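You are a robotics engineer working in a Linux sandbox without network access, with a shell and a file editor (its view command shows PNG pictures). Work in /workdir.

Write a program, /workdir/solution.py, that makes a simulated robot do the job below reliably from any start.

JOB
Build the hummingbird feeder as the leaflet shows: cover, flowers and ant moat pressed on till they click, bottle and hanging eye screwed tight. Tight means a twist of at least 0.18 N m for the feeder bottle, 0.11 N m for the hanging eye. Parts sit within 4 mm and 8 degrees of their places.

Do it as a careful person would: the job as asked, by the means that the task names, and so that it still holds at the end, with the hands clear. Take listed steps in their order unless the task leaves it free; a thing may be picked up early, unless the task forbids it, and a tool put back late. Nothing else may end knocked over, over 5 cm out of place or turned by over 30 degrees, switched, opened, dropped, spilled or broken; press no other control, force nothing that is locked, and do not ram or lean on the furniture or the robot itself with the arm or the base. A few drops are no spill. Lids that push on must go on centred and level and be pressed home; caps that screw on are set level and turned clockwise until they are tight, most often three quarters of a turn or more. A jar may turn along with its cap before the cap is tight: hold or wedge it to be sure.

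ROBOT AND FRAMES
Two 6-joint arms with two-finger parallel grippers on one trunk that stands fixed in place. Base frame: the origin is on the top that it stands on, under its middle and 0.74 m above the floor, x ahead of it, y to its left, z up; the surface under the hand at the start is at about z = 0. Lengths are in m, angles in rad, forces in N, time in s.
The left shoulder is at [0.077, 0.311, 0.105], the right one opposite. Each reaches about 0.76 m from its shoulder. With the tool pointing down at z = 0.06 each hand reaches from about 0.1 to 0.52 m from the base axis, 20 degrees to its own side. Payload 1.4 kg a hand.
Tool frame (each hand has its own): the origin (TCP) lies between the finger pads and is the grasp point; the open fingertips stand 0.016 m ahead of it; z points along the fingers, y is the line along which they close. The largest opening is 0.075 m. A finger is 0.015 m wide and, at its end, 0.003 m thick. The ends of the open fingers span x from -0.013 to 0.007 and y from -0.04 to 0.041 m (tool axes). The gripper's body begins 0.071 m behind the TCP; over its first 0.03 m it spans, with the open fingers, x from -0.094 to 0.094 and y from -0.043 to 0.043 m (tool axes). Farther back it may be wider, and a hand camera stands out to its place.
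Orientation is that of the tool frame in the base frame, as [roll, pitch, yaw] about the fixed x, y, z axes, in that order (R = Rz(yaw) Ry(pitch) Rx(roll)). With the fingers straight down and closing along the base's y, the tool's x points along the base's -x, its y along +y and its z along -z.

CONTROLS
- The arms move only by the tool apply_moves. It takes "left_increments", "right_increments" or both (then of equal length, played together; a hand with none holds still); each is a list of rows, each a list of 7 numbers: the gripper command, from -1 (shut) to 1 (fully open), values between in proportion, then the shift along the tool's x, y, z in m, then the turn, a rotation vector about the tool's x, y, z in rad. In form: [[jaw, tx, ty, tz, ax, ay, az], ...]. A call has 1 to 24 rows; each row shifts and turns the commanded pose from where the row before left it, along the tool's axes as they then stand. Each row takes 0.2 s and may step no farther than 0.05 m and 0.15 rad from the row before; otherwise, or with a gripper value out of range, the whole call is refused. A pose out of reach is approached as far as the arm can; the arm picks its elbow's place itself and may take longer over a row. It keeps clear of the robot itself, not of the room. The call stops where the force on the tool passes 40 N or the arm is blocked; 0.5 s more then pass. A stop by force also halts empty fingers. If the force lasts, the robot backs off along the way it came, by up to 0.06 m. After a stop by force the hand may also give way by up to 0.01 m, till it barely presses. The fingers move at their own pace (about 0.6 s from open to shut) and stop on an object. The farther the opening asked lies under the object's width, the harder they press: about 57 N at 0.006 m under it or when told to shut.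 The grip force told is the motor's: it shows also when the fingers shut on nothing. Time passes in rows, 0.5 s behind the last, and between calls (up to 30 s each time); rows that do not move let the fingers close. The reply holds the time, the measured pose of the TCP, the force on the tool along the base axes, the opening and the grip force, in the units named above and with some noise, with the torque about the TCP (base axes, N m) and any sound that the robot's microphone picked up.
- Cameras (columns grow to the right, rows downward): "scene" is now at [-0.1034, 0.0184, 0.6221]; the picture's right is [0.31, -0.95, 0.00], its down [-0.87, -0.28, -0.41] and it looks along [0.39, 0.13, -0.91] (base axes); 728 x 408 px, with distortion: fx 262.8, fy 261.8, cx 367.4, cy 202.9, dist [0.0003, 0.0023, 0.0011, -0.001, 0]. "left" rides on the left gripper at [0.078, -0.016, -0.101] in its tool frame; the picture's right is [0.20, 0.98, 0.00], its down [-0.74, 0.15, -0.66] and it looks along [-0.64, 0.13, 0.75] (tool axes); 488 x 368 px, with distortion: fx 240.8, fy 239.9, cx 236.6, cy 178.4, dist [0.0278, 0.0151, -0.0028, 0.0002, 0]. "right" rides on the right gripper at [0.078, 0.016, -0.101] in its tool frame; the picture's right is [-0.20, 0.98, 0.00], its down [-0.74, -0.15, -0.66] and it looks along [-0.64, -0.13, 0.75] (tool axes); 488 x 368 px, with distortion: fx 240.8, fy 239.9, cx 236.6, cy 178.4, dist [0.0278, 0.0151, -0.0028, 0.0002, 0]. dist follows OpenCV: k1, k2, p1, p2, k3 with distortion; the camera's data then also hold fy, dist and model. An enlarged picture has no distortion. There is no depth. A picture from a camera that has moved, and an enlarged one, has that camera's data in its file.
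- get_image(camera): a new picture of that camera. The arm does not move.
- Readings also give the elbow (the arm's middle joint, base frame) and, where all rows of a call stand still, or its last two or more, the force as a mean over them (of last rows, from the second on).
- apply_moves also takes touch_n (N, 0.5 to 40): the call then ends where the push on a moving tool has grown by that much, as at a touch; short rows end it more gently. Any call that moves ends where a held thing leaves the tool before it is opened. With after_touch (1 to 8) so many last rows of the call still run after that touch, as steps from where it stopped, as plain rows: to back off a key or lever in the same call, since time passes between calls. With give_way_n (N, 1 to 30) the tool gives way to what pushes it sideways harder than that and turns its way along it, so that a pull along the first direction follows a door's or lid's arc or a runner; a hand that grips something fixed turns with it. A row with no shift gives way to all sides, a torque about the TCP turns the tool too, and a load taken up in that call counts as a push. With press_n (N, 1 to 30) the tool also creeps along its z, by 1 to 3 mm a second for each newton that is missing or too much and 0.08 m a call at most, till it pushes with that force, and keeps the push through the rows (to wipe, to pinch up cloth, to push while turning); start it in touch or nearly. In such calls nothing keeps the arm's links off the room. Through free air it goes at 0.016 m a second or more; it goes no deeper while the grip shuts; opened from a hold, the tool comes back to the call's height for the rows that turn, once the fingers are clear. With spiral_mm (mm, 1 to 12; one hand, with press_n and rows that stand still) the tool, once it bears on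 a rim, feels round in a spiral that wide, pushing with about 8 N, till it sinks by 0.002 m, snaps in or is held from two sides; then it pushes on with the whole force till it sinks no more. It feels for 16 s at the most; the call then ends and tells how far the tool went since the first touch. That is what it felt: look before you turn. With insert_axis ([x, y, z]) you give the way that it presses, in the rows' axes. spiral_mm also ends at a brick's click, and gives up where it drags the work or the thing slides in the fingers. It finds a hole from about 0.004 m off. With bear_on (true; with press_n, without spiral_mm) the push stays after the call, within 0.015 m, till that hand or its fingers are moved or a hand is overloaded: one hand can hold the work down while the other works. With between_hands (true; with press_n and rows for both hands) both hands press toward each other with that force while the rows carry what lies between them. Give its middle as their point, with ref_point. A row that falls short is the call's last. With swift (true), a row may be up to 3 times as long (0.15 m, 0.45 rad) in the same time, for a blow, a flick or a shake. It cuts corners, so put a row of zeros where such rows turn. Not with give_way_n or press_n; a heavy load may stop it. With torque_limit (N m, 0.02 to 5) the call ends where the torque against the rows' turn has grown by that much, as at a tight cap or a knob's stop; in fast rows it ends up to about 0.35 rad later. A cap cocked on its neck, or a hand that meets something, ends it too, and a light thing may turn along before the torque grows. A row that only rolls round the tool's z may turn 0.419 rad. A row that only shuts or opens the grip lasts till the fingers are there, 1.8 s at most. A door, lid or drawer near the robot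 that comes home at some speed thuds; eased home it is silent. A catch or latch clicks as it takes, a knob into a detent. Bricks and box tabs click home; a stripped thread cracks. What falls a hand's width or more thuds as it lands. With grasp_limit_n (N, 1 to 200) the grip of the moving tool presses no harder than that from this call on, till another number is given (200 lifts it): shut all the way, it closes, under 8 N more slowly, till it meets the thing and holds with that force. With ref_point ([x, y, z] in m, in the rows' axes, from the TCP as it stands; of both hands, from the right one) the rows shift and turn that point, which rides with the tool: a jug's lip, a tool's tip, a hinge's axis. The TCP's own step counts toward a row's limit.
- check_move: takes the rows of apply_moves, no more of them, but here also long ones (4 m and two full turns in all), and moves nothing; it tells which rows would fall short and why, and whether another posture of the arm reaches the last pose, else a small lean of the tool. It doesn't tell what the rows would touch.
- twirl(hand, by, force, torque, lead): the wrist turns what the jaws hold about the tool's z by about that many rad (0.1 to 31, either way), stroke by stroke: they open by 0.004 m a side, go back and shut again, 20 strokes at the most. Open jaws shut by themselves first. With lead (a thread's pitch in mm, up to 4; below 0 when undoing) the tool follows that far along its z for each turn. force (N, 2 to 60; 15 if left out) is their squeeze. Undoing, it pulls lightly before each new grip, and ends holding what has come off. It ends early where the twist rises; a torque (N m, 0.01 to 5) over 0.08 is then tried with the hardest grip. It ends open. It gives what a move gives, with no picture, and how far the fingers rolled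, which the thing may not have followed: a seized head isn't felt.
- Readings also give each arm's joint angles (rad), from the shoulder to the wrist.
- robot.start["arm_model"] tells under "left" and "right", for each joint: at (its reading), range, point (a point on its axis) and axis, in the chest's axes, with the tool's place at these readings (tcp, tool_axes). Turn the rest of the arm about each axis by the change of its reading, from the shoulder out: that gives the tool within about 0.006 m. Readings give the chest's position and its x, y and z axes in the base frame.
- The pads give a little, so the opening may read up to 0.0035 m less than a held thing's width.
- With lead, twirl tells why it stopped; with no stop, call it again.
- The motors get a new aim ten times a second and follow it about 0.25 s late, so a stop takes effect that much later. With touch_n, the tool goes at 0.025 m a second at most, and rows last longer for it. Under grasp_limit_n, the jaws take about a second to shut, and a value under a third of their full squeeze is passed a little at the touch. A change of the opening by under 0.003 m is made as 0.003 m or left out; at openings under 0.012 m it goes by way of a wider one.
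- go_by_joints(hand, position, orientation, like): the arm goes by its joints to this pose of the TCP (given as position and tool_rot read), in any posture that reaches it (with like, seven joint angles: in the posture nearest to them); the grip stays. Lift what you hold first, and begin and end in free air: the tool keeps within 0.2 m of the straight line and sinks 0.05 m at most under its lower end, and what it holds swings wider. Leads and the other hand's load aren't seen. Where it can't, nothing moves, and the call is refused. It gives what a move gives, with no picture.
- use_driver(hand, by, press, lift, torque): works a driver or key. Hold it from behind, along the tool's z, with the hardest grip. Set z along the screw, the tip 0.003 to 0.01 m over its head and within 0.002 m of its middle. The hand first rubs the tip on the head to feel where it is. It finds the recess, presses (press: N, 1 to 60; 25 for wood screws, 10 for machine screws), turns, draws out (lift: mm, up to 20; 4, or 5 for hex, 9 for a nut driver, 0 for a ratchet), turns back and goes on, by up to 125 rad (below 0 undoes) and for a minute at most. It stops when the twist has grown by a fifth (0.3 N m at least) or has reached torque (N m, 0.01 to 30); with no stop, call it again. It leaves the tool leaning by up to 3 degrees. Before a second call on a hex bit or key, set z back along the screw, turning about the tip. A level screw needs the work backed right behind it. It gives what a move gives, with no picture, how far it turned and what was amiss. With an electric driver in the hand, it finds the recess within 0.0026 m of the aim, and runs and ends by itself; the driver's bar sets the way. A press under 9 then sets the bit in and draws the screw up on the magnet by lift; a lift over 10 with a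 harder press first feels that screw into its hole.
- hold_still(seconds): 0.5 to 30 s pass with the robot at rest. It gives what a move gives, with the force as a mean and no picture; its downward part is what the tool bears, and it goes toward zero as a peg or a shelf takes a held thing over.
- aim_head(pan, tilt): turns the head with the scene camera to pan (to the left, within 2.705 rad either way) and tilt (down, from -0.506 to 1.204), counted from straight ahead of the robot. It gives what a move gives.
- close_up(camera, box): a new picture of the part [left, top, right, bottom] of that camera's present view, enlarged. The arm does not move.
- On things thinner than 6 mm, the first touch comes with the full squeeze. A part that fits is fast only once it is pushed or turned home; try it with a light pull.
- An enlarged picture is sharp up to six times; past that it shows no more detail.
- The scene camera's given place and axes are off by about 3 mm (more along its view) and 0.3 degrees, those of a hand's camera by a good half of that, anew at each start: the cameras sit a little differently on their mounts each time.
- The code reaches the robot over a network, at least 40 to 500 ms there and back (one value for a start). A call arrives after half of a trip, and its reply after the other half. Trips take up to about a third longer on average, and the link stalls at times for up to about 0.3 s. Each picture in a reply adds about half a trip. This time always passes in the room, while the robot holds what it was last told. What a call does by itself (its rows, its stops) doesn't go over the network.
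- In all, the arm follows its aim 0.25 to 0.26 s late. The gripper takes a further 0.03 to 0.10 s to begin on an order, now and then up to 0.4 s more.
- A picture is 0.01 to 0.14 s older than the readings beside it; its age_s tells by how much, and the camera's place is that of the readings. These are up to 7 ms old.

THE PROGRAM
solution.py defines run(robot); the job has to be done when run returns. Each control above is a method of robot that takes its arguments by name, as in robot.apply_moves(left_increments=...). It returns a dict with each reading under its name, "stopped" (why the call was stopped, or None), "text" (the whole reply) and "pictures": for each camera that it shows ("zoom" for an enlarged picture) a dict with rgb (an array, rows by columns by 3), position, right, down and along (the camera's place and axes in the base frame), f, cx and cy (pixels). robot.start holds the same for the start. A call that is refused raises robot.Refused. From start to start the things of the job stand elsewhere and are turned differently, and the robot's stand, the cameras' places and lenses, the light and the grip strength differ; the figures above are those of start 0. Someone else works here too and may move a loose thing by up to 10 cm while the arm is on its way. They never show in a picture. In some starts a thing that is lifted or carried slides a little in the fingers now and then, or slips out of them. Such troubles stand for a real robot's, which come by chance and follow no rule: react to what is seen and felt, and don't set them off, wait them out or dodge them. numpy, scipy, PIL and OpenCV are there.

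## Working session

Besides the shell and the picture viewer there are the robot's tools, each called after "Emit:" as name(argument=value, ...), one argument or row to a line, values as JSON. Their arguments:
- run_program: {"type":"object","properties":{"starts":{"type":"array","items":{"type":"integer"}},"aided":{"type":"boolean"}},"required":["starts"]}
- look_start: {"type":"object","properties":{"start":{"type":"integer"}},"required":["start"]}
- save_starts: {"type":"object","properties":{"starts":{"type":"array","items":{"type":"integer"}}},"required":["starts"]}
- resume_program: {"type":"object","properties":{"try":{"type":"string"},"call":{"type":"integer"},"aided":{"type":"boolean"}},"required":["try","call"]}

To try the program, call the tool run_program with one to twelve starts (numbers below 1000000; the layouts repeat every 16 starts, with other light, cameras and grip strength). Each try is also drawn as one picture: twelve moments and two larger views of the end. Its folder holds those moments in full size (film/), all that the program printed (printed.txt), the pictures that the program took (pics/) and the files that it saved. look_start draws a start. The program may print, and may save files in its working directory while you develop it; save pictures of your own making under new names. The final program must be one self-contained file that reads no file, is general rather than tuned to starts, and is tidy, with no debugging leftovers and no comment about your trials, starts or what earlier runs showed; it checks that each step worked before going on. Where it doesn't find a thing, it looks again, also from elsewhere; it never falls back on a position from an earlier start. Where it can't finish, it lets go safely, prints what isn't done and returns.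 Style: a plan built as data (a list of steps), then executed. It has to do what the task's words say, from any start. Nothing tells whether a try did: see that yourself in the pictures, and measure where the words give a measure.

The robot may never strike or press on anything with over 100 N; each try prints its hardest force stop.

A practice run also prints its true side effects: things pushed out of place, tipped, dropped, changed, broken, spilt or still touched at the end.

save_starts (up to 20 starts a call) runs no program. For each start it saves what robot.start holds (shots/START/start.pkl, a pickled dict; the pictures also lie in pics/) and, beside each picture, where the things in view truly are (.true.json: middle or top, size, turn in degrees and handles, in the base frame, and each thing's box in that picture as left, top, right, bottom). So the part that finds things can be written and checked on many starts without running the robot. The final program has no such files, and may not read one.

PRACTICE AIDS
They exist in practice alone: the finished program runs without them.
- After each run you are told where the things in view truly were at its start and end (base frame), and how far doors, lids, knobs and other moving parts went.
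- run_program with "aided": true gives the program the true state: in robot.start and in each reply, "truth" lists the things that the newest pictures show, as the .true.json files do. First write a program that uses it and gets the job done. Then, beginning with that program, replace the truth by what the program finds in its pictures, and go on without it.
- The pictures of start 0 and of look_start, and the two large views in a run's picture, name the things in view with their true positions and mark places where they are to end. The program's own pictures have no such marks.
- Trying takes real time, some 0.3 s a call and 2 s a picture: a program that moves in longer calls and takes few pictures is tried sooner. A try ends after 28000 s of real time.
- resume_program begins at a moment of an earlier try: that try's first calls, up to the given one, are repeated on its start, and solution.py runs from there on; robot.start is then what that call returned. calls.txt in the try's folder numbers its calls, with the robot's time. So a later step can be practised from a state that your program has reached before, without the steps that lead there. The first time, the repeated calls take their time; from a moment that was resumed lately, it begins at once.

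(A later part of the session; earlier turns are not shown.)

```bash
cd /workdir && cat src/c_vision.py src/d_belief.py src/e_arm.py
```

```text
from a_geometry import *  # BUILD


# --------------------------------------------------------------------------------------
# Pictures, and fitting shapes to their edges
# --------------------------------------------------------------------------------------

COLOURS = {
    "red": (lambda r, g, b: r - g - 0.8 * np.maximum(g - b, 0), 0.10, 0.35),
    "green": (lambda r, g, b: np.minimum(g - r, 2 * (g - b)), 0.08, 0.28),
    "yellow": (lambda r, g, b: np.minimum(g, r) - b - 0.2 * np.abs(r - g), 0.46, 0.76),
    "gold": (lambda r, g, b: 0.3 * r + 0.7 * g - b - np.maximum(np.abs(r - g - 0.25) - 0.2, 0) * 3, 0.45, 0.80),
    "black": (lambda r, g, b: -np.maximum(r, g) - 2 * np.abs(r - b), -5.3, -4.8),
}


@dataclass
class Fit:
    """A thing's pose in a camera's frame, and how well the picture bears it out."""
    pose: np.ndarray
    information: np.ndarray
    pull: np.ndarray
    support: float
    count: int


@dataclass
class Edges:
    """The edge samples in view, in the shape's frame. An outer one borders on the background."""
    rows: np.ndarray
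    points: np.ndarray
    tangents: np.ndarray
    out: np.ndarray
    outer: np.ndarray


class Picture:
    """An enlarged picture, which has no distortion."""

    def __init__(self, data):
        self.rgb = np.ascontiguousarray(data["rgb"], np.uint8)
        self.image = cv2.GaussianBlur(self.rgb.astype(np.float32), (0, 0), 0.7)
        self.height, self.width = self.rgb.shape[:2]
        self.f = float(data["f"])
        self.middle = np.array([data["cx"], data["cy"]], float) - 0.5
        self.tone = np.log(self.image + 20)
        self._maps = {}

    def colour(self, name):
        """For each pixel, how far (0 to 1) it has the named colour."""
        if name not in self._maps:
            r, g, b = self.tone.transpose(2, 0, 1)
            measure, low, high = COLOURS[name]
            self._maps[name] = np.clip((measure(r, g, b) - low) / (high - low), 0, 1).astype(np.float32)
        return self._maps[name]

    def project(self, points):
        return points[..., :2] / points[..., 2:] * self.f + self.middle

    def rays(self, pixels):
        flat = (np.asarray(pixels, float) - self.middle) / self.f
        return np.concatenate([flat, np.ones_like(flat[..., :1])], -1)

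    def contains(self, pixels, margin=3):
        return ((pixels > margin) & (pixels < [self.width - 1 - margin, self.height - 1 - margin])).all(-1)

    @staticmethod
    def sample(image, pixels):
        return cv2.remap(image, np.asarray(pixels, np.float32), None, cv2.INTER_LINEAR,
                         borderMode=cv2.BORDER_REPLICATE)

    def visible_edges(self, shape, T, blockers, apart=2.5):
        """T is the shape's pose in the camera's frame; blockers are other shapes with such poses."""
        eye = inv(T)[:3, 3]
        found = shape.outline(eye)
        points = apply(T, found[1])
        pixels = self.project(points)
        keep = np.flatnonzero((points[:, 2] > 0.02) & self.contains(pixels))
        cells = np.floor(pixels[keep] / apart) @ [1, 4096]
        keep = keep[np.unique(cells, return_index=True)[1]]
        lifted = found[1] + found[3] * 0.15 * MM
        for other, at in [(shape, T), *blockers]:
            if len(keep):
                back = inv(at)
                keep = keep[~other.hides(back[:3, 3], apply(back @ T, lifted[keep]))]
        rows, points, tangents, out, limb = [v[keep] for v in found]
        if shape.plain:
            limb[limb] = ~shape.hides(eye, eye + 3 * (lifted[keep][limb] - eye))
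        return Edges(rows, points, tangents, out, limb)

    def trace(self, T, edges):
        """Pixels and outward normals of edge samples, and how each moves along its normal with T."""
        p = apply(T, edges.points)
        plane = np.cross(p, edges.tangents @ T[:3, :3].T)
        plane *= np.where((plane * (edges.out @ T[:3, :3].T)).sum(1) < 0, -1, 1)[:, None]
        plane /= np.maximum(norm(plane[:, :2]), 1e-9)[:, None]
        shift = plane * self.f / p[:, 2:]
        return self.project(p), plane[:, :2], np.hstack([shift, np.cross(p - T[:3, 3], shift)])

    def tint(self, shape, edges, spots, step):
        """How well the colours a step inside and outside of spots suit each edge sample."""
        if not shape.colour:
            return 1.0
        inside, outside = [self.sample(self.colour(shape.colour), spots + step[:, None] * k) for k in (-1, 1)]
        beyond = np.where(edges.outer[:, None], 1 - 0.8 * outside, 0.1 + 0.9 * outside)
        return np.where(shape.edges[edges.rows, 14:] > 0, (0.1 + 0.9 * inside) * beyond, 1.0)

    def crossings(self, shape, edges, pixels, normals, reach, keep=4):
        """Offsets, strengths and tints of the clearest edges along each sample's normal."""
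        steps = np.arange(-reach - 2, reach + 3)
        line = pixels[:, None] + normals[:, None] * steps[:, None]
        across = normals[:, None, ::-1] * [1, -1]
        lanes = [self.sample(self.image, line + across * k) for k in (-1.5, 0, 1.5)]
        profile = sum(lanes) / 3
        slope = norm(profile[:, 2:] - profile[:, :-2]) / 2
        left, mid, right = slope[:, :-2], slope[:, 1:-1], slope[:, 2:]
        floor = max(1.0, 2.2 * np.percentile(slope, 15))
        strength = np.where((mid > left) & (mid >= right) & (mid > floor), mid, 0)
        strength /= strength + 1.5 * floor + 0.04 * profile[:, 2:-2].max(2)
        strength *= mid ** 2 / (mid ** 2 + 0.6 * norm(lanes[2] - lanes[0])[:, 2:-2] ** 2 + 1e-6)
        ringing = mid < 0.22 * cv2.dilate(mid, np.ones((1, 9), np.uint8))
        strength[ringing] *= 0.25
        tint = np.ones_like(strength)
        if shape.colour != "gold":  # polished brass takes on the colours around it
            tint *= self.tint(shape, edges, line[:, 2:-2], 2 * normals)
        offsets = steps[2:-2] + (right - left) / np.maximum(4 * mid - 2 * left - 2 * right, 1e-9)
        best = np.argsort(-strength * tint, 1)[:, :keep]
        return [np.take_along_axis(v, best, 1) for v in (np.where(strength > 0, offsets, 1e3), strength, tint)]

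    def edge_tensor(self, blur):
        """The direction of the picture's edges at each pixel, fading where they are faint."""
        blur = 1.4 ** round(np.log(max(blur, 1.0)) / np.log(1.4))
        if blur not in self._maps:
            tone = cv2.GaussianBlur(self.tone, (0, 0), 0.6 * blur)
            gx, gy = [cv2.Sobel(tone, cv2.CV_32F, *d, scale=blur / 8) for d in ((1, 0), (0, 1))]
            tensor = np.dstack([(gx * gx).sum(2), (gx * gy).sum(2), (gy * gy).sum(2)])
            self._maps[blur] = tensor / (tensor[..., 0] + tensor[..., 2] + 0.06 ** 2)[..., None]
        return self._maps[blur]

    def scores(self, shape, T, moves, step, blockers=()):
        """How well a shape lies on the picture's edges after each of some moves, a step (m) apart."""
        scale = self.f / max(apply(T, shape.centre)[2], 0.03)
        edges = self.visible_edges(shape, T, blockers, max(2.5, shape.radius * scale / 14))
        if len(edges.rows) < 10 or not len(moves):
            return np.zeros(len(moves))
        normals = self.trace(T, edges)[1]
        nx, ny = normals.T
        spots = self.project((apply(T, edges.points)[:, None] + moves).astype(np.float32))
        seen = np.einsum("smk,sk->sm", self.sample(self.edge_tensor(step * scale), spots),
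                         np.c_[nx * nx - ny * ny, 4 * nx * ny, ny * ny - nx * nx].astype(np.float32))
        tint = self.tint(shape, edges, spots, (1 + 0.8 * step * scale) * normals)
        return (seen.clip(-0.6) * self.contains(spots, 0) * tint).mean(0)

    def seek(self, shape, T, spread, blockers, reach):
        """The best pose within reach (m) across the view, moved as its spread makes most likely."""
        centre = apply(T, shape.centre)
        step = max(centre[2] / self.f, reach / 14)
        moves = grid(reach, step)
        score = self.scores(shape, T, moves, step, blockers) * (1 - 0.1 * (norm(moves) / reach) ** 2)
        across = np.c_[np.eye(2), -centre[:2] / centre[2]] @ np.c_[np.eye(3), -skew(centre - T[:3, 3])]
        return nudge(T, spread @ across.T @ np.linalg.solve(across @ spread @ across.T, moves[score.argmax(), :2]))

    def fit(self, shape, expected, spread, blockers=(), reach=0.0, start=None):
        """Fit a shape's pose in the camera's frame. spread is the covariance of the expected pose;
        the shape is first sought within reach (m) across the view."""
        T = expected if start is None else start
        stiffness = np.linalg.inv(spread)
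        nothing = Fit(T, np.zeros((6, 6)), np.zeros(6), 0.0, 0)
        if apply(T, shape.centre)[2] < 0.03:
            return nothing
        if reach:
            T = self.seek(shape, T, spread, blockers, reach)
        for scale in (5.0, 3.5, 2.2, 1.4, 1.0, 0.8):
            if scale in (5.0, 2.2, 1.0):
                edges = self.visible_edges(shape, T, blockers)
                if len(edges.rows) < 12:
                    return nothing
            pixels, normals, J = self.trace(T, edges)
            offsets, strength, tint = self.crossings(shape, edges, pixels, normals, int(2 * scale + 5))
            trust = min(1.0, 60 / len(J)) / (0.5 * scale) ** 2
            step, back = np.zeros(6), gap(T, expected)
            for _ in range(5):
                likely = strength * tint * np.exp(-0.5 * ((offsets - (J @ step)[:, None]) / scale) ** 2)
                share = likely / (likely.sum(1, keepdims=True) + 0.2)
                information = (J.T * share.sum(1)) @ J * trust
                pull = J.T @ (share * offsets).sum(1) * trust
                step = np.linalg.solve(information + stiffness, pull + stiffness @ back)
            T = nudge(T, step)
        met = np.abs(offsets - (J @ step)[:, None]) < 1.2
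        borne_out = np.minimum(1, (met * strength * (1.5 + 2.5 * tint)).max(1))
        support = np.average(borne_out, weights=0.6 + edges.outer)
        return Fit(T, information, pull - information @ step, support, len(J))
from b_parts import *  # BUILD
from c_vision import *  # BUILD


# --------------------------------------------------------------------------------------
# What is believed: one Kalman filter over the errors of arms and cameras and the parts' poses
# --------------------------------------------------------------------------------------

def deviations(across, up, tilt, turn):
    """Standard deviations of a pose, given in millimetres and degrees."""
    return np.array([across * MM, across * MM, up * MM, tilt * DEG, tilt * DEG, turn * DEG])


def twists(origin, axes):
    """Maps a small shift and turn about origin, in the given axes, to a twist about the base's origin."""
    return np.block([[axes, skew(origin) @ axes], [np.zeros((3, 3)), axes]])


class Belief:
    def __init__(self):
        self.mean = np.zeros(0)
        self.covariance = np.zeros((0, 0))

    def add(self, spread):
        slot = slice(len(self.mean), len(self.mean) + len(spread))
        self.mean = np.pad(self.mean, (0, len(spread)))
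        self.covariance = np.pad(self.covariance, (0, len(spread)))
        self.fade(slot, 0.0, spread)
        return slot

    def fade(self, slot, kept, spread):
        """Let some quantities drift back toward zero with the given spread; kept 0 forgets them."""
        self.mean[slot] *= kept
        self.covariance[slot] *= kept
        self.covariance[:, slot] *= kept
        self.covariance[slot, slot] += np.diag(np.square(spread)) * (1 - kept ** 2)

    def state(self):
        return self.mean.copy(), self.covariance.copy()

    def restore(self, state):
        self.mean, self.covariance = (v.copy() for v in state)


class Frame:
    """An uncertain pose that rides on a parent frame, or on the base if the parent is None."""

    def __init__(self, belief, parent, nominal, spread):
        self.belief, self.parent, self.nominal = belief, parent, nominal
        self.slot = belief.add(spread)

    @property
    def local(self):
        return nudge(self.nominal, self.belief.mean[self.slot])

    @property
    def carrier(self):
        return self.parent.pose if self.parent else np.eye(4)

    @property
    def pose(self):
        return self.carrier @ self.local

    def motion(self):
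        """The frame's twist for a change in each believed quantity."""
        M = self.parent.motion() if self.parent else np.zeros((6, len(self.belief.mean)))
        M[:, self.slot] += twists(self.pose[:3, 3], self.carrier[:3, :3])
        return M

    def seen_from(self, other):
        """Its pose in another frame, and how that changes with each believed quantity."""
        mine = self.pose
        base, moved = (other.pose, other.motion()) if other else (np.eye(4), 0)
        return inv(base) @ mine, np.linalg.solve(twists(mine[:3, 3], base[:3, :3]), self.motion() - moved)

    def spread_from(self, other):
        H = self.seen_from(other)[1]
        return H @ self.belief.covariance @ H.T

    def place(self, parent, local, spread):
        self.parent, self.nominal = parent, local
        self.belief.fade(self.slot, 0.0, spread)

    def loosen(self, spread):
        self.belief.covariance[self.slot, self.slot] += np.diag(np.square(spread))

    def attach(self, parent):
        """Ride on another frame from now on."""
        self.nominal, H = self.seen_from(parent)
        self.parent = parent
        self.belief.mean[self.slot] = 0
        self.belief.covariance[self.slot] = H @ self.belief.covariance
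        self.belief.covariance[:, self.slot] = self.belief.covariance @ H.T

    def observe(self, camera, fit, noise):
        """Take in a fit of this frame's pose in a camera; returns how surprising it was."""
        belief, before = self.belief, self.belief.mean
        for _ in range(3):
            T, H = self.seen_from(camera)
            shared = belief.covariance @ H.T
            spread = H @ shared + noise
            blend = np.linalg.inv(np.eye(6) + fit.information @ spread)
            force = blend @ (fit.information @ (gap(T, fit.pose) + H @ (belief.mean - before)) + fit.pull)
            belief.mean = before + shared @ force
        left = belief.covariance - shared @ blend @ fit.information @ shared.T
        belief.covariance = (left + left.T) / 2
        return force @ spread @ force


class Thing(Frame):
    """A part. It is loose while it rides on the base, and else held or in its seat. It is fastened
    once it has been pressed or screwed home, and fitted once that has been checked."""

    def __init__(self, belief, kind):
        super().__init__(belief, None, np.eye(4), np.ones(6))
        self.name = kind.name
        self.squashed = None
        self.home = None
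        self.found = self.fastened = self.fitted = False

    @property
    def kind(self):
        return KINDS[self.name]

    @property
    def shape(self):
        return self.squashed or self.kind.shape

    @property
    def centre(self):
        return apply(self.pose, self.kind.shape.centre)

    def bottom(self, T):
        """The height of its lowest point at a pose."""
        edges = self.kind.shape.edges
        return (apply(T, edges[:, :3])[:, 2] - edges[:, 12]).min()

    def posts(self, T=None):
        """Thin upright cylinders that reach up to its edges."""
        edges = self.kind.shape.edges
        points = apply(self.pose if T is None else T, edges[:, :3]) + UP * edges[:, 12:13]
        points = points[np.argsort(-points[:, 2])]
        points = points[np.unique(np.round(points[:, :2] / 0.005) @ [1, 4096], return_index=True)[1]]
        return np.insert(points, 2, MM, axis=1)

    def bulk(self, T=None):
        """Upright cylinders (x, y, radius, top) around it, in the base frame."""
        T = self.pose if T is None else T
        if lean(T) > 10 * DEG:
            return self.posts(T)
        bulk = np.array(self.kind.bulk) * MM
        tops = apply(T, bulk[:, [0, 1, 3]])
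        return np.c_[tops[:, :2], bulk[:, 2], tops[:, 2]]
from d_belief import *  # BUILD


# --------------------------------------------------------------------------------------
# An arm: its kinematics, the errors of its readings, and moves that allow for joint friction
# --------------------------------------------------------------------------------------

LINKS = np.array([(0, 0, 0), (0.02, 0, 0.105), (0, 0, 0.264), (0, 0, 0.2523), (0, 0, 0.074), (0, 0, 0)])
JOINT_AXES = np.eye(3)[[2, 1, 1, 1, 0, 2]]
WRIST_TO_TCP = pose([0.044, 0, 0.1663])
JOINT_RANGES = np.array([(-2.55, 2.55), (-0.85, 2.059), (0.3, 2.814), (-1.296, 1.776), (-1.3, 1.3), (-2.059, 2.059)])
STIFFNESS = np.array([80.0, 80, 80, 10, 10, 10])
MASSES = [(1, 1.2, (0, 0, 0.132)), (2, 0.85, (0, 0, 0.126)), (3, 0.5, (0, 0, 0.044)), (5, 1.0, (0.004, 0, 0.056))]
USUAL_WEIGHT = np.array([0, -6.3, -4.7, 0, 0, 0])
USUAL_DRAG = np.array([[0] * 6, [0] * 6, [9, 20, 15, 13, 16, 16], [0, 3, 3, 0, 0, 0]]) / 1000
SLIP_STEP = 0.006  # a joint sticks, so it cannot be moved by less than this (rad)


class Failure(Exception):
    """A part of the job did not work out."""


def link_frames(base, joints):
    """The frames of the six links and of the tool, for joint angles of any leading shape."""
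    joints = np.asarray(joints, float)
    frames, T = [], base
    for i, (shift, axis) in enumerate(zip(LINKS, JOINT_AXES)):
        K, angle = np.pad(skew(axis), (0, 1)), joints[..., i, None, None]
        T = T @ (pose(shift) + np.sin(angle) * K + (1 - np.cos(angle)) * (K @ K))
        frames.append(T)
    return np.stack(frames + [T @ WRIST_TO_TCP], -3)


def joint_motions(frames, point):
    """How a point on the tool shifts, and the tool turns, with each joint."""
    axes = np.einsum("jab,jb->ja", frames[:6, :3, :3], JOINT_AXES)
    return np.vstack([np.cross(axes, point - frames[:6, :3, 3]).T, axes.T])


def leeway(joints):
    """How far the joints are from the nearest end of their ranges."""
    return np.minimum(joints - JOINT_RANGES[:, 0], JOINT_RANGES[:, 1] - joints).min(-1)


def camera_pose(data):
    axes = np.array([data["right"], data["down"], data["along"]], float).T
    return pose(data["position"], Rotation.from_matrix(axes).as_matrix())


class Camera(Frame):
    def __init__(self, belief, parent, nominal, spread, name, data):
        super().__init__(belief, parent, nominal, spread)
        self.name, self.f = name, float(data["f"])
        self.middle = np.array([data["cx"], data["cy"]], float)
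        self.size = np.array(np.shape(data["rgb"])[1::-1], float)

    def pixels(self, points):
        seen = apply(inv(self.pose), points)
        return seen[..., :2] / np.maximum(seen[..., 2:], 0.01) * self.f + self.middle

    def box(self, points):
        """The smallest box of the picture's proportions that shows the points and is still sharp."""
        pixels = np.clip(self.pixels(points), 0, self.size)
        half = self.size / 2 * np.clip((np.ptp(pixels, axis=0) / self.size).max() * 1.04, 1 / 6, 1)
        middle = np.clip((pixels.min(0) + pixels.max(0)) / 2, half, self.size - half)
        return [int(round(v)) for v in (*(middle - half), *(middle + half))]


class Arm(Frame):
    """The arm's own frame is the end of its linkage. Joint angles are "read" as the motors tell
    them; a "posture" is the joint angles at which a perfect arm has its hand where this one truly is."""

    STRAY = deviations(0.6, 0.6, 0.17, 0.17)

    def __init__(self, belief, name, start):
        self.name = name
        self.base = pose([*np.add(start["arm_model"][name]["point"][0], start["chest position"])[:2], 0])
        self.reading = self.solve(self.read_pose(start))
        self.drag, self.ripple = USUAL_DRAG.copy(), np.zeros(6)
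        self.doubt = np.diag(np.repeat([0, 0.004, 0.002, 0.004, 0.0015], 6)) ** 2
        self.lose_aim()
        self.opening = self.jaw = float(start[name + "_grip_width"])
        self.load = self.hold = None
        self.steadying = self.gentle = False
        self.mishaps = []  # postures in which it has failed to take hold
        self.taken_up = np.zeros(6)
        self.errors = belief.add(np.r_[[0.03] * 6, 0, 0.002, 0.002, 0.003, 0.003, 0.003, [0.0015] * 6])
        super().__init__(belief, Frame(belief, None, self.base, deviations(10, 3, 0.9, 0.2)), None, self.STRAY)
        self.hand = Frame(belief, self, np.eye(4), deviations(3, 4, 0.7, 0.7))
        data = start["pictures"][name]
        mount = inv(self.read_pose(start)) @ camera_pose(data)
        self.camera = Camera(belief, self.hand, mount, deviations(2, 2.5, 0.2, 0.2), name, data)

    def read_pose(self, reply):
        return pose(reply[self.name + "_position"], Rotation.from_euler("xyz", reply[self.name + "_tool_rot"]).as_matrix())

    def lose_aim(self):
        """The robot's commanded pose is unknown, except that it is near the reading."""
        frames = link_frames(self.base, self.reading)
        J = joint_motions(frames, np.zeros(3))
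        self.aim = self.reading.copy()
        self.doubt[:6] = self.doubt[:, :6] = 0
        self.doubt[:6, :6] = J @ J.T * 0.012 ** 2

    def weight(self, reading):
        """The torque of gravity on each joint."""
        frames, weight = link_frames(self.base, reading), np.zeros(6)
        for link, mass, point in MASSES:
            weight[:link + 1] += 9.81 * mass * joint_motions(frames, apply(frames[link], point))[2, :link + 1]
        return weight

    def drag_terms(self, reading):
        weight = self.weight(reading)
        return np.array([np.ones(6), weight - USUAL_WEIGHT, np.ones(6), np.abs(weight) - np.abs(USUAL_WEIGHT)])

    def droop_and_friction(self, reading):
        """How far each joint hangs behind its aim, and how far friction holds it back either way.
        Both grow with the weight on the joint; the ripple holds only near where the joint stands."""
        parts = self.drag * self.drag_terms(reading)
        ripple = self.ripple * np.exp(-np.abs(reading - self.reading) / 0.08)
        return parts[0] + parts[1] + ripple, np.clip(parts[2] + parts[3], 0.005, 0.05)

    @property
    def strain(self):
        """How hard each motor pulls, as a share of its joint's friction."""
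        droop, friction = self.droop_and_friction(self.reading)
        return (self.aim - droop - self.reading) / friction

    def take_reading(self, reply):
        reading = self.solve(self.read_pose(reply))
        self.belief.fade(self.slot, np.exp(-0.04 - norm(reading - self.reading) / 1.5), self.STRAY)
        self.ripple *= np.exp(-np.abs(reading - self.reading) / 0.08)
        self.reading, self.opening = reading, float(reply[self.name + "_grip_width"])
        self.taken_up = np.tanh(2 * self.strain)
        self.force = np.array(reply.get(self.name + "_mean force", reply[self.name + "_ft_force"]), float)
        self.moment = np.array(reply[self.name + "_moment"], float)

    def tool(self, joints):
        return link_frames(self.base, joints)[..., 6, :, :]

    def solve(self, T):
        """The joint angles for tool poses of any leading shape; out of reach they are out of range."""
        x, y, z = np.moveaxis((T @ inv(WRIST_TO_TCP))[..., :3, 3] - self.base[:3, 3], -1, 0)
        swing = np.arctan2(y, x)
        cos, sin = np.cos(swing)[..., None], np.sin(swing)[..., None]
        ahead, aside = cos * T[..., 0, :3] + sin * T[..., 1, :3], cos * T[..., 1, :3] - sin * T[..., 0, :3]
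        pitch = np.arctan2(ahead[..., 2], T[..., 2, 2]) % (2 * np.pi)
        upper, fore, wrist = LINKS[2:5, 2]
        out, up = np.hypot(x, y) - LINKS[1, 0] - wrist * np.sin(pitch), z - LINKS[1, 2] - wrist * np.cos(pitch)
        elbow = np.arccos(np.clip((out ** 2 + up ** 2 - upper ** 2 - fore ** 2) / (2 * upper * fore), -1, 1))
        shoulder = np.arctan2(out, up) - np.arctan2(fore * np.sin(elbow), upper + fore * np.cos(elbow))
        return np.stack([swing, shoulder, elbow, pitch - shoulder - elbow, -np.arcsin(np.clip(aside[..., 2], -1, 1)),
                         np.arctan2(aside[..., 0], aside[..., 1])], -1)

    def error_terms(self, reading):
        """Each joint is off by a constant, by a sag under gravity and by its backlash."""
        return np.hstack([np.eye(6), np.diag(self.weight(reading)), -np.diag(self.taken_up)])

    def true_joints(self, reading):
        return reading + self.error_terms(reading) @ self.belief.mean[self.errors]

    def local_at(self, reading):
        return nudge(link_frames(np.eye(4), self.true_joints(reading))[6], self.belief.mean[self.slot])

    @property
    def local(self):
        return self.local_at(self.reading)

    def jacobian(self, point):
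        return joint_motions(link_frames(self.carrier, self.true_joints(self.reading)), point)

    def motion(self):
        M = super().motion()
        M[:, self.errors] = self.jacobian(np.zeros(3)) @ self.error_terms(self.reading)
        return M

    @property
    def posture(self):
        return self.solve(self.hand.pose)

    def readings_for(self, postures):
        readings, offset = [], self.reading - self.posture
        for posture in postures:
            for _ in range(3):
                reached = self.solve(self.carrier @ self.local_at(posture + offset) @ self.hand.local)
                offset = np.clip(offset + posture - reached, -0.2, 0.2)
            readings.append(posture + offset)
        return np.array(readings)

    def aims_along(self, readings):
        """Aims that lead each joint along a path by as much as its friction holds it back, and
        then ease off; also the strain and the reading to be expected at the path's end."""
        strain, backlash, aims = np.clip(self.strain, -0.6, 0.6), self.belief.mean[self.errors][12:], []
        for before, after in zip([self.reading, *readings], readings):
            droop, friction = self.droop_and_friction(after)
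            previous, strain = strain, np.clip(strain + 800 * (after - before), -1, 1)
            if np.abs(strain - previous).max() > 0.8 and (not aims or np.abs(after - before).max() < 0.02):
                aims.append(before + droop + 0.8 * strain * friction)
            expected = after + backlash * (np.tanh(2 * strain) - self.taken_up)
            aims.append(expected + droop + strain * friction)
        return aims + [aims[-1], aims[-1], aims[-1] - 0.4 * strain * friction], strain, expected

    def rows(self, aims):
        """Rows for apply_moves that take the commanded pose through the aims."""
        rows, T = [], self.tool(self.aim)
        for aim in np.clip(aims, JOINT_RANGES[:, 0], JOINT_RANGES[:, 1]):
            whole = gap(T, self.tool(aim))
            count = int(max(norm(whole[:3]) / 0.044, norm(whole[3:]) / 0.135, np.abs(aim - self.aim).max() / 0.14)) + 1
            for following in self.tool(np.linspace(self.aim, aim, count + 1)[1:]):
                step, T = inv(T) @ following, following
                rows.append([float(v) for v in (np.clip(2 * self.jaw / WIDEST - 1, -1, 1), *step[:3, 3], *rotvec(step))])
            self.aim = aim
        return rows

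    def learn(self, readings, strain, expected):
        """After a move through free air, correct the commanded pose, the droop and the friction."""
        moved = ((readings[-1] - readings[-6:]) * strain > SLIP_STEP).any(0) & (np.abs(strain) == 1)
        to_joints = np.linalg.inv(joint_motions(link_frames(self.base, self.aim), np.zeros(3)))
        terms = self.drag_terms(self.reading) * [np.ones(6), np.ones(6), strain, strain]
        H = np.hstack([-to_joints, *map(np.diag, terms)])[moved]
        way = 0.1 + norm(np.diff(readings, axis=0)).sum()
        missed = np.clip(expected - self.reading, -0.03, 0.03) * moved
        self.doubt += np.diag(np.repeat([0, 0.0006, 0, 0.0004, 0], 6)) ** 2 * way
        gain = self.doubt @ H.T @ np.linalg.inv(H @ self.doubt @ H.T + np.eye(len(H)) * 0.0035 ** 2)
        change = gain @ missed[moved]
        self.doubt -= gain @ H @ self.doubt
        self.aim, self.drag = self.aim + to_joints @ change[:6], self.drag + change[6:].reshape(4, 6)
```

```bash
cd /workdir && cat src/f_sight.py src/g_motion.py src/h_setup.py
```

```text
from e_arm import *  # BUILD


# --------------------------------------------------------------------------------------
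# Looking: finding the parts and measuring where they are
# --------------------------------------------------------------------------------------

SURE = 0.55  # the share of a shape's edges that a picture must bear out
PATCH = 0.1
PATCHES = [np.array([x, y, 0]) for x in (0.08, 0.28, 0.48, 0.68) for y in (-0.3, 0.1, 0.5)]
AS_LAID_OUT = deviations(5, 0.5, 0.3, 8)
AS_FALLEN = deviations(12, 15, 14, 14)


class Sight:
    def __init__(self, robot):
        self.robot = robot
        self.random = np.random.default_rng(0)
        self.belief = Belief()
        self.arms = [Arm(self.belief, name, robot.start) for name in ("left", "right")]
        self.things = [Thing(self.belief, kind) for kind in KINDS.values() for _ in range(kind.count)]
        data = robot.start["pictures"]["scene"]
        head = Frame(self.belief, None, camera_pose(data), np.zeros(6))
        self.scene = Camera(self.belief, head, np.eye(4), deviations(3, 5, 0.3, 0.3), "scene", data)

    def all(self, name):
        return [thing for thing in self.things if thing.name == name]

    def other(self, arm):
        return self.arms[arm is self.arms[0]]

    def snap(self, camera, points):
        data = self.robot.close_up(camera=camera.name, box=camera.box(points))["pictures"]["zoom"]
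        if camera is self.scene:
            camera.parent.nominal = camera_pose(data)
        return Picture(data)

    def snap_thing(self, camera, thing):
        margin = 3 * MM + 2.5 * np.sqrt(np.trace(thing.spread_from(camera)[:2, :2]) / 2)
        points = apply(thing.pose, thing.shape.edges[::5, :3])
        return self.snap(camera, np.vstack([points + way for way in around(4) @ camera.pose[:3, :3].T * margin]))

    def blockers(self, camera, thing):
        back = inv(camera.pose)
        others = [(other.shape, back @ other.pose) for other in self.things if other.found and other is not thing]
        if thing.kind.entry and thing.kind.rest and 2 * MM < thing.pose[2, 3] < BOARD_TOP and lean(thing.pose) < 0.3:
            others.append((BOARD, back @ pose([*thing.pose[:2, 3], 0])))
        return others + [(gripper_shape(round(arm.opening, 4)), back @ arm.hand.pose) for arm in self.arms]

    def best_fit(self, picture, shape, expected, spread, blockers, tries):
        """The best of several fits that begin at different likely poses."""
        reach = 3 * np.sqrt(np.linalg.eigvalsh(spread[:2, :2])[1])
        wide = 2 * spread + np.diag(deviations(0.3, 0.5, 0.3, 0.3) ** 2)
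        close = reach * picture.f / expected[2, 3] < 12
        best = picture.fit(shape, expected, wide, blockers, 0.0 if close else reach)
        for _ in range(tries):
            if best.support > 0.8:
                break
            start = nudge(expected, self.random.multivariate_normal(np.zeros(6), wide / 2))
            fit = picture.fit(shape, expected, wide, blockers, 1.3 * reach + MM, start)
            fit = picture.fit(shape, expected, wide, blockers, start=fit.pose)
            if np.abs(gap(fit.pose, best.pose)[:3]).max() < 0.3 * MM and fit.support > SURE:
                return fit
            best = max(best, fit, key=lambda f: f.support * f.count ** 0.3)
        return best

    def take_in(self, picture, camera, frame, shape, fit):
        """Update the belief with a fit; one that comes as a surprise means that the thing has moved."""
        sight, pixel = fit.pose[:3, 3], fit.pose[2, 3] / picture.f
        coarse = 0.3 * pixel / shape.radius
        noise = np.diag([0.3 * pixel] * 3 + [1.5 * coarse] * 3) ** 2
        noise[:3, :3] += np.outer(sight, sight) * coarse ** 2
        before = self.belief.state()
        surprise = frame.observe(camera, fit, noise)
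        if surprise > 30:
            self.belief.restore(before)
            frame.loosen(deviations(1, 1, 1, 1) * np.sqrt(surprise / 30))
            frame.observe(camera, fit, noise)
        return surprise

    def look(self, camera, thing, tries=3):
        """Measure a thing where it is expected; tells whether it was seen there."""
        if np.abs(camera.pixels(thing.centre) / camera.size - 0.5).max() > 0.5 + 2 * thing.shape.radius:
            return False
        picture = self.snap_thing(camera, thing)
        expected, spread = thing.seen_from(camera)[0], thing.spread_from(camera)
        fit = self.best_fit(picture, thing.shape, expected, spread, self.blockers(camera, thing), tries)
        seen = fit.support > SURE and fit.count > 30
        surprise = 0  # DEV
        if seen:
            surprise = self.take_in(picture, camera, thing, thing.shape, fit)
        DEV.looked(self, picture, camera, thing, expected, fit, surprise)  # DEV
        return seen

    def look_around(self, camera, thing):
        """As look, but also for a thing that has shifted or tipped a little."""
        if self.look(camera, thing):
            return True
        before = self.belief.state()
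        for spread, tries in ((deviations(2, 2, 4, 4), 8), (deviations(6, 6, 14, 14), 20)):
            thing.loosen(spread)
            if self.look(camera, thing, tries):
                return True
        self.belief.restore(before)
        return False

    def look_at_fingers(self, arm):
        """Measure how the camera sits on its hand."""
        shape = gripper_shape(round(arm.opening, 4))
        picture = self.snap(arm.camera, apply(arm.hand.pose, shape.edges[:, :3] + UP * 10 * MM))
        fit = self.best_fit(picture, shape, inv(arm.camera.local), arm.hand.spread_from(arm.camera), (), 4)
        if fit.support > 0.7:
            self.take_in(picture, arm.camera, arm.hand, shape, fit)
        DEV.note("fingers", arm.name, fit.support, self.belief.mean[arm.camera.slot] / MM)  # DEV
        return fit.support > 0.7

    def candidates(self, camera, picture, kind, middle, reach, step, fallen):
        """Scores and poses, best first, at which a kind of thing may rest with its centre near a place."""
        back, moves = inv(camera.pose), grid(reach, step)
        if kind.shape.plain:
            width = int(2 * kind.shape.radius * picture.f / norm(apply(back, middle))) + 1
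            share = cv2.blur(picture.colour(kind.shape.colour), (width, width))
            pixels = picture.project(apply(back, middle + moves))
            moves = moves[(picture.sample(share, pixels[None])[0] > 0.06) & picture.contains(pixels)]
        board = [(BOARD, back @ pose([*middle[:2], 0]))] if kind.entry and kind.rest and not fallen else []
        found = []
        for stance in kind.stances((15 if step > MM else 7.5) * DEG, fallen) if len(moves) else []:
            T = pose(middle) @ stance @ pose(-kind.shape.centre)
            score = picture.scores(kind.shape, back @ T, moves @ back[:3, :3].T, step, board)
            for _ in range(kind.count + 1):
                best = score.argmax()
                found.append((score[best], pose(moves[best]) @ T))
                score = np.where(norm(moves - moves[best]) < kind.shape.radius, 0, score)
        found = [(score, T) for score, T in found if score > 0.1 and not self.is_taken(camera, kind, T)]
        return sorted(found, key=lambda item: -item[0])

    def is_taken(self, camera, kind, T):
        """Whether the camera sees a known thing of the same colour there."""
        eye = camera.pose[:3, 3]
        ray = unit(apply(T, kind.shape.centre) - eye)
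        return any(norm(np.cross(thing.centre - eye, ray)) < 15 * MM
                   for thing in self.things if thing.found and thing.kind.shape.colour == kind.shape.colour)

    def recognise(self, camera, thing, place, reach, fallen):
        """Look closely whether a thing that is not found rests with its centre near a place, and how."""
        shape, spread = thing.kind.shape, AS_FALLEN if fallen else AS_LAID_OUT
        picture = self.snap(camera, place + around(8) @ camera.pose[:3, :3].T * (shape.radius + reach + 7 * MM))
        before, fits = (thing.parent, thing.nominal, self.belief.state()), []
        for _, T in self.candidates(camera, picture, thing.kind, place, reach, reach / (8 + 4 * fallen), fallen)[:3 + 9 * fallen]:
            for _ in range(1 + fallen):
                thing.place(None, T, spread)
                fit = picture.fit(shape, thing.seen_from(camera)[0], thing.spread_from(camera), self.blockers(camera, thing))
                start, T = T, camera.pose @ fit.pose
            if fit.support > SURE + 0.1 * fallen and fit.count > 30 and not self.is_taken(camera, thing.kind, T):
                fits.append((fit, start))
        DEV.note("recognise", camera.name, thing.name, fallen, place / MM, np.array([10 * f.support for f, _ in fits]))  # DEV
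        if fits:
            fit, T = max(fits, key=lambda item: item[0].support * item[0].count ** 0.1)
            thing.place(None, T, spread)
            thing.found = True
            self.take_in(picture, camera, thing, shape, fit)
            DEV.looked(self, picture, camera, thing, fit.pose, fit, 0)  # DEV
        else:
            thing.parent, thing.nominal = before[:2]
            self.belief.restore(before[2])
            DEV.missed(picture, camera, thing, place)  # DEV
        return thing.found

    def search(self, camera, names, patches, fallen=False):
        """Search patches of the table for the things of these names that are not found."""
        found = {name: [] for name in names if not all(thing.found for thing in self.all(name))}
        for middle in patches if found else []:
            halves = middle + around(2, np.pi / 2) * PATCH
            picture = self.snap(camera, np.vstack([half + around(8) * (PATCH + 0.09) for half in halves]))
            for name, half in itertools.product(found, halves):
                kind = KINDS[name]
                height = 25 * MM if fallen else kind.rest * MM + kind.shape.centre[2]
                found[name] += self.candidates(camera, picture, kind, np.r_[half[:2], height], PATCH, 2.5 * MM, fallen)
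        for name, scored in found.items():
            tried = []
            for _, T in sorted(scored, key=lambda item: -item[0]):
                missing = [thing for thing in self.all(name) if not thing.found]
                place = apply(T, KINDS[name].shape.centre)
                if missing and len(tried) <= KINDS[name].count + 5 and all(norm(place - other) > 20 * MM for other in tried):
                    tried.append(place)
                    self.recognise(camera, missing[0], place, (15 if fallen else 8) * MM, fallen)
from f_sight import *  # BUILD


# --------------------------------------------------------------------------------------
# Moving: keeping clear of things, travelling, and fine alignment
# --------------------------------------------------------------------------------------

HEAD_POLE = [(0, 0, 0.06, 0.04), (-0.01, 0, 0.045, 0.8), (-0.06, 0, 0.045, 0.8)]
LOW_THINGS = 25 * MM  # the jig and the parts board are lower than this
FOLDED = np.array([0.0, -0.35, 1.68, 1.4, 0.0, 0.0])
LEANING = np.array([0.0, 0.3, 1.02, 1.62, 0.0, 0.0])
JERKINESS = np.array([1.0, 1.8, 2.2, 1.0, 1.0, 3.0]) / 1000  # how far a joint misses a small step (rad)


def hand_spheres(arm, opening):
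    """Spheres (x, y, z, radius) that make up a hand, in its own frame."""
    sections, spheres = np.array(FINGER_SECTIONS), []
    for z in (14, 8, 0, -11, -24, -40, -56):
        x0, x1, inner, outer = [np.interp(z, sections[:, 0], column) for column in sections.T[1:]]
        radius = max(2.0, (outer - inner) / 2)
        spheres += [(x, side * (opening / MM / 2 + (inner + outer) / 2), z, radius)
                    for x in np.linspace(x0 + radius, x1 - radius, 3) for side in (1, -1)]
    spheres += [(x, y * (12 + opening / MM / 2), -84, 24) for x in (-76, -44, -12) for y in (-1, 0, 1)]
    spheres += [(-44, 0, z, 42) for z in (-125, -165, -200)]
    lens = arm.camera.nominal[:3, 3] / MM
    spheres += [(*(lens + (8, 0, -10)), 22), (50, lens[1], -125, 12), (20, lens[1], -140, 12)]
    return np.array(spheres) * MM


def distances(spheres, cylinders):
    """The least distance of each set of spheres from upright cylinders that stand on the table."""
    aside = np.hypot(*(spheres[..., None, k] - cylinders[:, k] for k in (0, 1))) - cylinders[:, 2]
    above = spheres[..., None, 2] - cylinders[:, 3]
    apart = np.where((aside > 0) & (above > 0), np.hypot(aside, above), np.maximum(aside, above))
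    return (apart.min(-1) - spheres[..., 3]).min(-1)


def carried(frames, spheres):
    """Spheres given in a frame, in the base frame for each pose of it."""
    centres = spheres[:, :3] @ np.swapaxes(frames[..., :3, :3], -1, -2) + frames[..., None, :3, 3]
    return np.concatenate([centres, np.broadcast_to(spheres[:, 3:], centres[..., :1].shape)], -1)


class Motion(Sight):
    backdrop = None
    snaps = 0  # how many snap joints were heard to close, less those heard to come apart

    def link_spheres(self, frames):
        along = np.array([(0, 0, z, 0.04) for z in (0.0, 0.06, 0.12, 0.19, 0.255)])
        return np.concatenate([carried(frames[..., link, :, :], along) for link in (1, 2)], -2)

    def furniture(self):
        """The head's pole, and the leaflet and wall that stand behind the row of parts."""
        dish, cover = self.all("dish")[0], self.all("cover")[0]
        if self.backdrop is None and dish.found and cover.found:
            ways = around(4, heading(dish.pose))
            ways = ways[np.argsort(np.abs(ways @ (dish.centre - cover.centre)))[:2]]
            back = max(ways, key=lambda way: way @ dish.centre)
            self.backdrop = [(*(dish.centre + back * (9 + behind))[:2], 9, top) for behind, top in ((0.24, 0.27), (0.38, 2))]
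        return np.array(HEAD_POLE + (self.backdrop or []))

    def obstacles(self, arm, without=()):
        cylinders = [HEAD_POLE] + [[(*arm.base[:2, 3], 0.055, 0.15), (*self.other(arm).base[:2, 3], 0.07, 0.35)]]
        cylinders += [thing.bulk() for thing in self.things
                      if thing.found and thing is not arm.load and thing not in without]
        return np.vstack(cylinders)

    def keep_out(self, arm, postures, spheres):
        """For each posture, how far the arm is from what the robot refuses, which goes by its
        readings: a hand at the pole or at a mounting plate, or a wrist over its own base."""
        frames = link_frames(arm.base, postures + arm.reading - arm.posture)
        zones = [(0, 0, 0.038, 1)] + [(either.base[0, 3], either.base[1, 3] + y, 0.046, 0.058)
                                      for either in self.arms for y in (-0.076, 0, 0.076)]
        wrist_out = ((frames[:, 5, :3, 3] - arm.base[:3, 3]) * frames[:, 0, :3, 0]).sum(1)
        return np.minimum(distances(carried(frames[:, 6], spheres), np.array(zones)), wrist_out - 0.05)

    def clearance(self, arm, postures, opening, cylinders, floor=0.0, load=None):
        """For each posture, the least distance of the hand and its load from everything else."""
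        frames, spheres = link_frames(arm.base, postures), hand_spheres(arm, opening)
        allowed = self.keep_out(arm, postures, spheres)
        if load:
            points = load.shape.edges[:, :3]
            points = points[np.unique(np.round(points / 0.012), axis=0, return_index=True)[1]]
            spheres = np.vstack([spheres, np.c_[apply(load.local, points), np.full(len(points), 2 * MM)]])
        spheres, (upper_arm, forearm) = carried(frames[:, 6], spheres), np.split(self.link_spheres(frames), 2, 1)
        bulky = spheres[:, spheres[0, :, 3] > 0.02]
        from_self = norm(bulky[:, :, None, :3] - upper_arm[:, None, :, :3]) - bulky[:, :, None, 3] - 0.04
        return np.min([distances(spheres, cylinders), distances(forearm, cylinders), from_self.min((1, 2)),
                       (spheres[..., 2] - spheres[..., 3]).min(1) - floor, allowed], 0)

    def hands_apart(self, arm, hands, opening):
        """For each pose of a hand, its least distance from the other hand."""
        other = self.other(arm)
        mine, theirs = carried(hands, hand_spheres(arm, opening)), carried(other.hand.pose, hand_spheres(other, other.opening))
        return (norm(mine[..., None, :3] - theirs[:, :3]) - mine[..., None, 3] - theirs[:, 3]).min((-1, -2))

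    def route(self, arm, goal):
        """Corner postures of a way to a goal that keeps clear of everything."""
        other = self.other(arm)
        frames = link_frames(other.base, other.posture)
        x, y, z, radius = np.vstack([self.link_spheres(frames), carried(frames[6], hand_spheres(other, WIDEST))[::4]]).T
        cylinders = np.vstack([self.obstacles(arm), self.furniture(), np.c_[x, y, radius + 0.02, z + radius]])
        start = arm.posture
        ends = self.clearance(arm, np.array([start, goal]), arm.opening, cylinders, LOW_THINGS, arm.load)

        def rated(corners):
            legs = zip(corners, corners[1:])
            postures = np.vstack([np.linspace(a, b, int(np.abs(b - a).max() / 0.05) + 2) for a, b in legs])
            places = arm.tool(postures)[:, :3, 3]
            wanted = np.min([end + 0.2 * norm(places - place) for end, place in zip(ends, places[[0, -1]])], 0)
            free = self.clearance(arm, postures, arm.opening, cylinders, LOW_THINGS, arm.load)
            lack = np.maximum(np.minimum(wanted, 0.028) - free - 3 * MM, 0)
            return 200 * (lack.max() + lack.mean()) + norm(np.diff(corners, axis=0)).sum(), lack.max(), corners

        direct = np.linspace(start, goal, 4)
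        best = rated(direct)
        shortenings = 20 * (best[1] > 0)
        for _ in range(300):
            corners = best[2].copy()
            if best[1]:
                corners[1:3] += self.random.normal([0, -0.7, -0.2, 0, 0, 0], 0.5, (2, 6)) * self.random.choice([0.05, 0.12, 0.3])
            elif shortenings:
                corners += (direct - corners) * self.random.choice([0, 0, 0.2, 0.5], (4, 6))
                shortenings -= 1
            else:
                break
            corners[1:3] = np.clip(corners[1:3], JOINT_RANGES[:, 0] + 0.14, JOINT_RANGES[:, 1] - 0.14)
            best = min(best, rated(corners), key=lambda item: item[0])
        DEV.note("route", best[0], best[1] / MM, _, level=2)  # DEV
        if best[1] > 0.012:
            raise Failure(f"the {arm.name} arm has no clear way")
        return best[2]

    def play(self, arm, aims, **options):
        """Send aims to the robot; tells whether the call was stopped."""
        rows = arm.rows(aims)
        for first in range(0, len(rows), 24):
            reply = self.robot.apply_moves(**{arm.name + "_increments": rows[first:first + 24]}, **options)
            for either in self.arms:
                either.take_reading(reply)
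            heard = str(reply.get("heard"))
            self.snaps += heard.count("snap") - heard.count("pop")
            DEV.played(self, arm, reply)  # DEV
            if reply["stopped"] or "out of reach" in reply["text"]:
                arm.lose_aim()
                return True
        return False

    def follow(self, arm, readings, free=True):
        """Move along a path of joint readings; free tells that nothing will be touched."""
        aims, strain, expected = arm.aims_along(readings)
        start = arm.reading
        if self.play(arm, aims):
            raise Failure(f"the {arm.name} arm was stopped on its way")
        DEV.note("  follow", arm.name, (expected - arm.reading) / MM, "s", strain, "cB", np.array(arm.droop_and_friction(arm.reading)) / MM, level=2)  # DEV
        if free:
            arm.learn(np.vstack([start, readings]), strain, expected)

    def travel(self, arm, goal):
        corners = self.route(arm, goal)
        lengths = np.cumsum([0] + [max(np.abs(b - a).max(), 3 * norm(gap(arm.tool(a), arm.tool(b))[:3])) + 1e-9
                                   for a, b in zip(corners, corners[1:])])
        count = int(lengths[-1] / 0.1) + 4
        speeds = np.minimum(np.minimum(np.arange(count), np.arange(count)[::-1]) + 0.5, 3)
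        along = np.cumsum(speeds) / speeds.sum() * lengths[-1]
        self.follow(arm, arm.readings_for(np.array([np.interp(along, lengths, joint) for joint in corners.T]).T))

    def straight(self, arm, goal, step=6 * MM, free=True):
        """Move the hand along a straight line, as far as the arm can."""
        postures = arm.solve(line_to(arm.hand.pose, goal, step))
        postures = postures[np.cumprod(leeway(postures) > min(0.0, leeway(arm.posture))) > 0]
        if len(postures):
            self.follow(arm, arm.readings_for(postures), free)

    def park(self, arm, swing):
        """Swing an arm outward, out of the scene camera's view and out of the other arm's way."""
        for swing in np.linspace(swing, 0, 8):
            goal = (LEANING if swing > 1.5 else FOLDED) + np.eye(6)[0] * swing * np.sign(arm.base[1, 3])
            if self.clearance(arm, np.linspace(FOLDED, goal, 12), WIDEST, self.furniture()).min() > 0:
                break
        if np.abs(goal - arm.posture).max() > 0.15:
            self.travel(arm, goal)

    def trim(self, arm, frame, goal, weights):
        """Work the hand or its load to a goal close by, going by the readings, until the weighted
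        error is below one. It uses as few joints as will do, and frees them with short pulses."""
        boost = np.zeros(6)
        for _ in range(8):
            weighted, wanted = weights @ arm.jacobian(frame.pose[:3, 3]), weights @ gap(frame.pose, goal)

            def solution(joints):
                used = weighted * joints
                step = np.linalg.solve(used.T @ used + np.eye(6), used.T @ wanted)
                return np.sum((wanted - used @ step) ** 2) + np.sum((JERKINESS * used) ** 2), step

            left, step = min(map(solution, itertools.product((0, 1), repeat=6)), key=lambda item: item[0])
            if np.abs(wanted).max() < 0.9 or left > wanted @ wanted - 0.7:
                break
            before, way = arm.reading, np.sign(np.round(step, 5))
            if np.abs(step).max() > 2 * SLIP_STEP:
                self.follow(arm, np.array([before + step]))
            else:
                droop, friction = arm.droop_and_friction(before)
                self.play(arm, [before + droop + way * (1.15 * friction + boost) + 1.4 * step, before + droop + step])
                moved = np.sign(arm.reading - before) * (np.abs(arm.reading - before) > 0.0017)
                boost += 0.002 * np.abs(way) * np.where(moved == way, -1, 1)
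                arm.ripple = np.clip(arm.ripple + 0.003 * (way - moved), -0.01, 0.01)
            DEV.note("  trim", wanted, "step", step / MM, "got", (arm.reading - before) / MM, level=1)  # DEV
from g_motion import *  # BUILD


# --------------------------------------------------------------------------------------
# Getting to know the table and the arms
# --------------------------------------------------------------------------------------

# How far the left and the right arm are swung aside, and the head's pan and tilt
LOOKOUTS = [((2.0, 0.0), 0.25, 1.0), ((2.42, 1.2), 0.5, 0.95), ((1.3, -0.3), -0.1, 1.1)]


class Survey(Motion):
    def stand_up(self, arm):
        """Raise a hand over everything that may be on the table."""
        T = arm.hand.pose
        outward = np.cross(unit((T - arm.base)[:3, 3] * [1, 1, 0]), UP)
        self.straight(arm, pose([*T[:2, 3], 0.19], rot(0.55 * outward) @ T[:3, :3]), 20 * MM)

    def missing(self):
        return [thing for thing in self.things if not thing.found]

    def survey(self, after_fall=False):
        """Check every loose thing with the scene camera and search for those that are missing."""
        unchecked = [thing for thing in self.things if thing.found and not thing.parent]
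        for lookout in LOOKOUTS:
            swings, pan, tilt = lookout
            for arm, swing in sorted(zip(self.arms, swings), key=lambda item: abs(item[0].hand.pose[1, 3])):
                self.park(arm, swing)
            self.robot.aim_head(pan=pan, tilt=tilt)
            self.snap(self.scene, np.array(PATCHES))
            while unchecked:
                thing = unchecked.pop()
                thing.found = self.look(self.scene, thing) or thing.fitted
            self.search(self.scene, KINDS, PATCHES)
            if after_fall or lookout is LOOKOUTS[-1]:
                self.search(self.scene, KINDS, PATCHES, fallen=True)
            if not self.missing():
                return

    def hunt(self, thing):
        """Look for a thing with the hands' cameras, from several sides of where it was last."""
        for arm in sorted(self.arms, key=lambda arm: norm(thing.centre - arm.base[:3, 3])):
            for posture in [] if arm.load else self.viewpoints(arm, thing, 3):
                self.stand_aside(self.other(arm))
                arm.jaw = WIDEST
                self.travel(arm, posture)
                thing.found = self.look_around(arm.camera, thing)
                self.search(arm.camera, [thing.name], [thing.centre], fallen=True)
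                if thing.found:
                    return

    def viewpoints(self, arm, thing, count):
        """Postures, as unlike each other as may be, from which a hand's camera faces a thing."""
        turns = self.random.uniform([-0.3, -0.7, -np.pi], [0.3, 0.3, np.pi], (600, 3))
        hands = np.array([pose(thing.centre) @ spin(z) @ DOWN @ pose(turn=[x, y, 0]) @ pose(UP * -0.115)
                          for x, y, z in turns])
        postures = arm.solve(hands)
        postures = postures[leeway(postures) > 0.12]
        if len(postures):
            cylinders = np.vstack([self.obstacles(arm), self.furniture()])
            postures = postures[self.clearance(arm, postures, WIDEST, cylinders, LOW_THINGS) > 0.035]
        chosen = [postures[norm(postures[:, 4:]).argmin()]] if len(postures) else []
        while 0 < len(chosen) < min(count, len(postures)):
            apart = norm((postures[:, None] - np.array(chosen)) * [1, 1, 1, 1, 2, 0.6]).min(1)
            chosen.append(postures[apart.argmax()])
        return chosen[:1] + sorted(chosen[1:], key=lambda posture: posture[5])

    def calibrate(self, arm):
        """Learn the errors of an arm's readings by looking at the large parts from several sides."""
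        seen = 0
        large = sorted(self.all("dish") + self.all("cover"), key=lambda thing: norm(thing.centre - arm.base[:3, 3]))
        for thing, count in zip(large, (4, 2)):
            for posture in self.viewpoints(arm, thing, count):
                self.travel(arm, posture)
                self.look_at_fingers(arm)
                seen += self.look(arm.camera, thing, tries=12)
        DEV.note("calibrated", arm.name, self.belief.mean[arm.errors] / MM, self.belief.mean[arm.parent.slot] / MM, self.belief.mean[arm.hand.slot] / MM)  # DEV
        if seen < 3:
            raise Failure(f"the {arm.name} hand's camera could not make out the dish and the cover")
        self.stand_aside(arm)

    def stand_aside(self, arm):
        self.park(arm, LOOKOUTS[0][0][self.arms.index(arm)])

    def prepare(self):
        for arm in self.arms:
            self.stand_up(arm)
        self.search(self.scene, ("dish", "cover"), PATCHES)
        self.survey()
        for thing in self.all("dish") + self.all("cover"):
            if not thing.found:
                raise Failure(f"the {thing.name} cannot be found")
        for thing in self.things:
            thing.home = thing.centre
        self.all("dish")[0].fitted = True
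        DEV.note("missing", [t.name for t in self.things if not t.found])  # DEV
        for arm in self.arms[::-1]:
            self.calibrate(arm)
```

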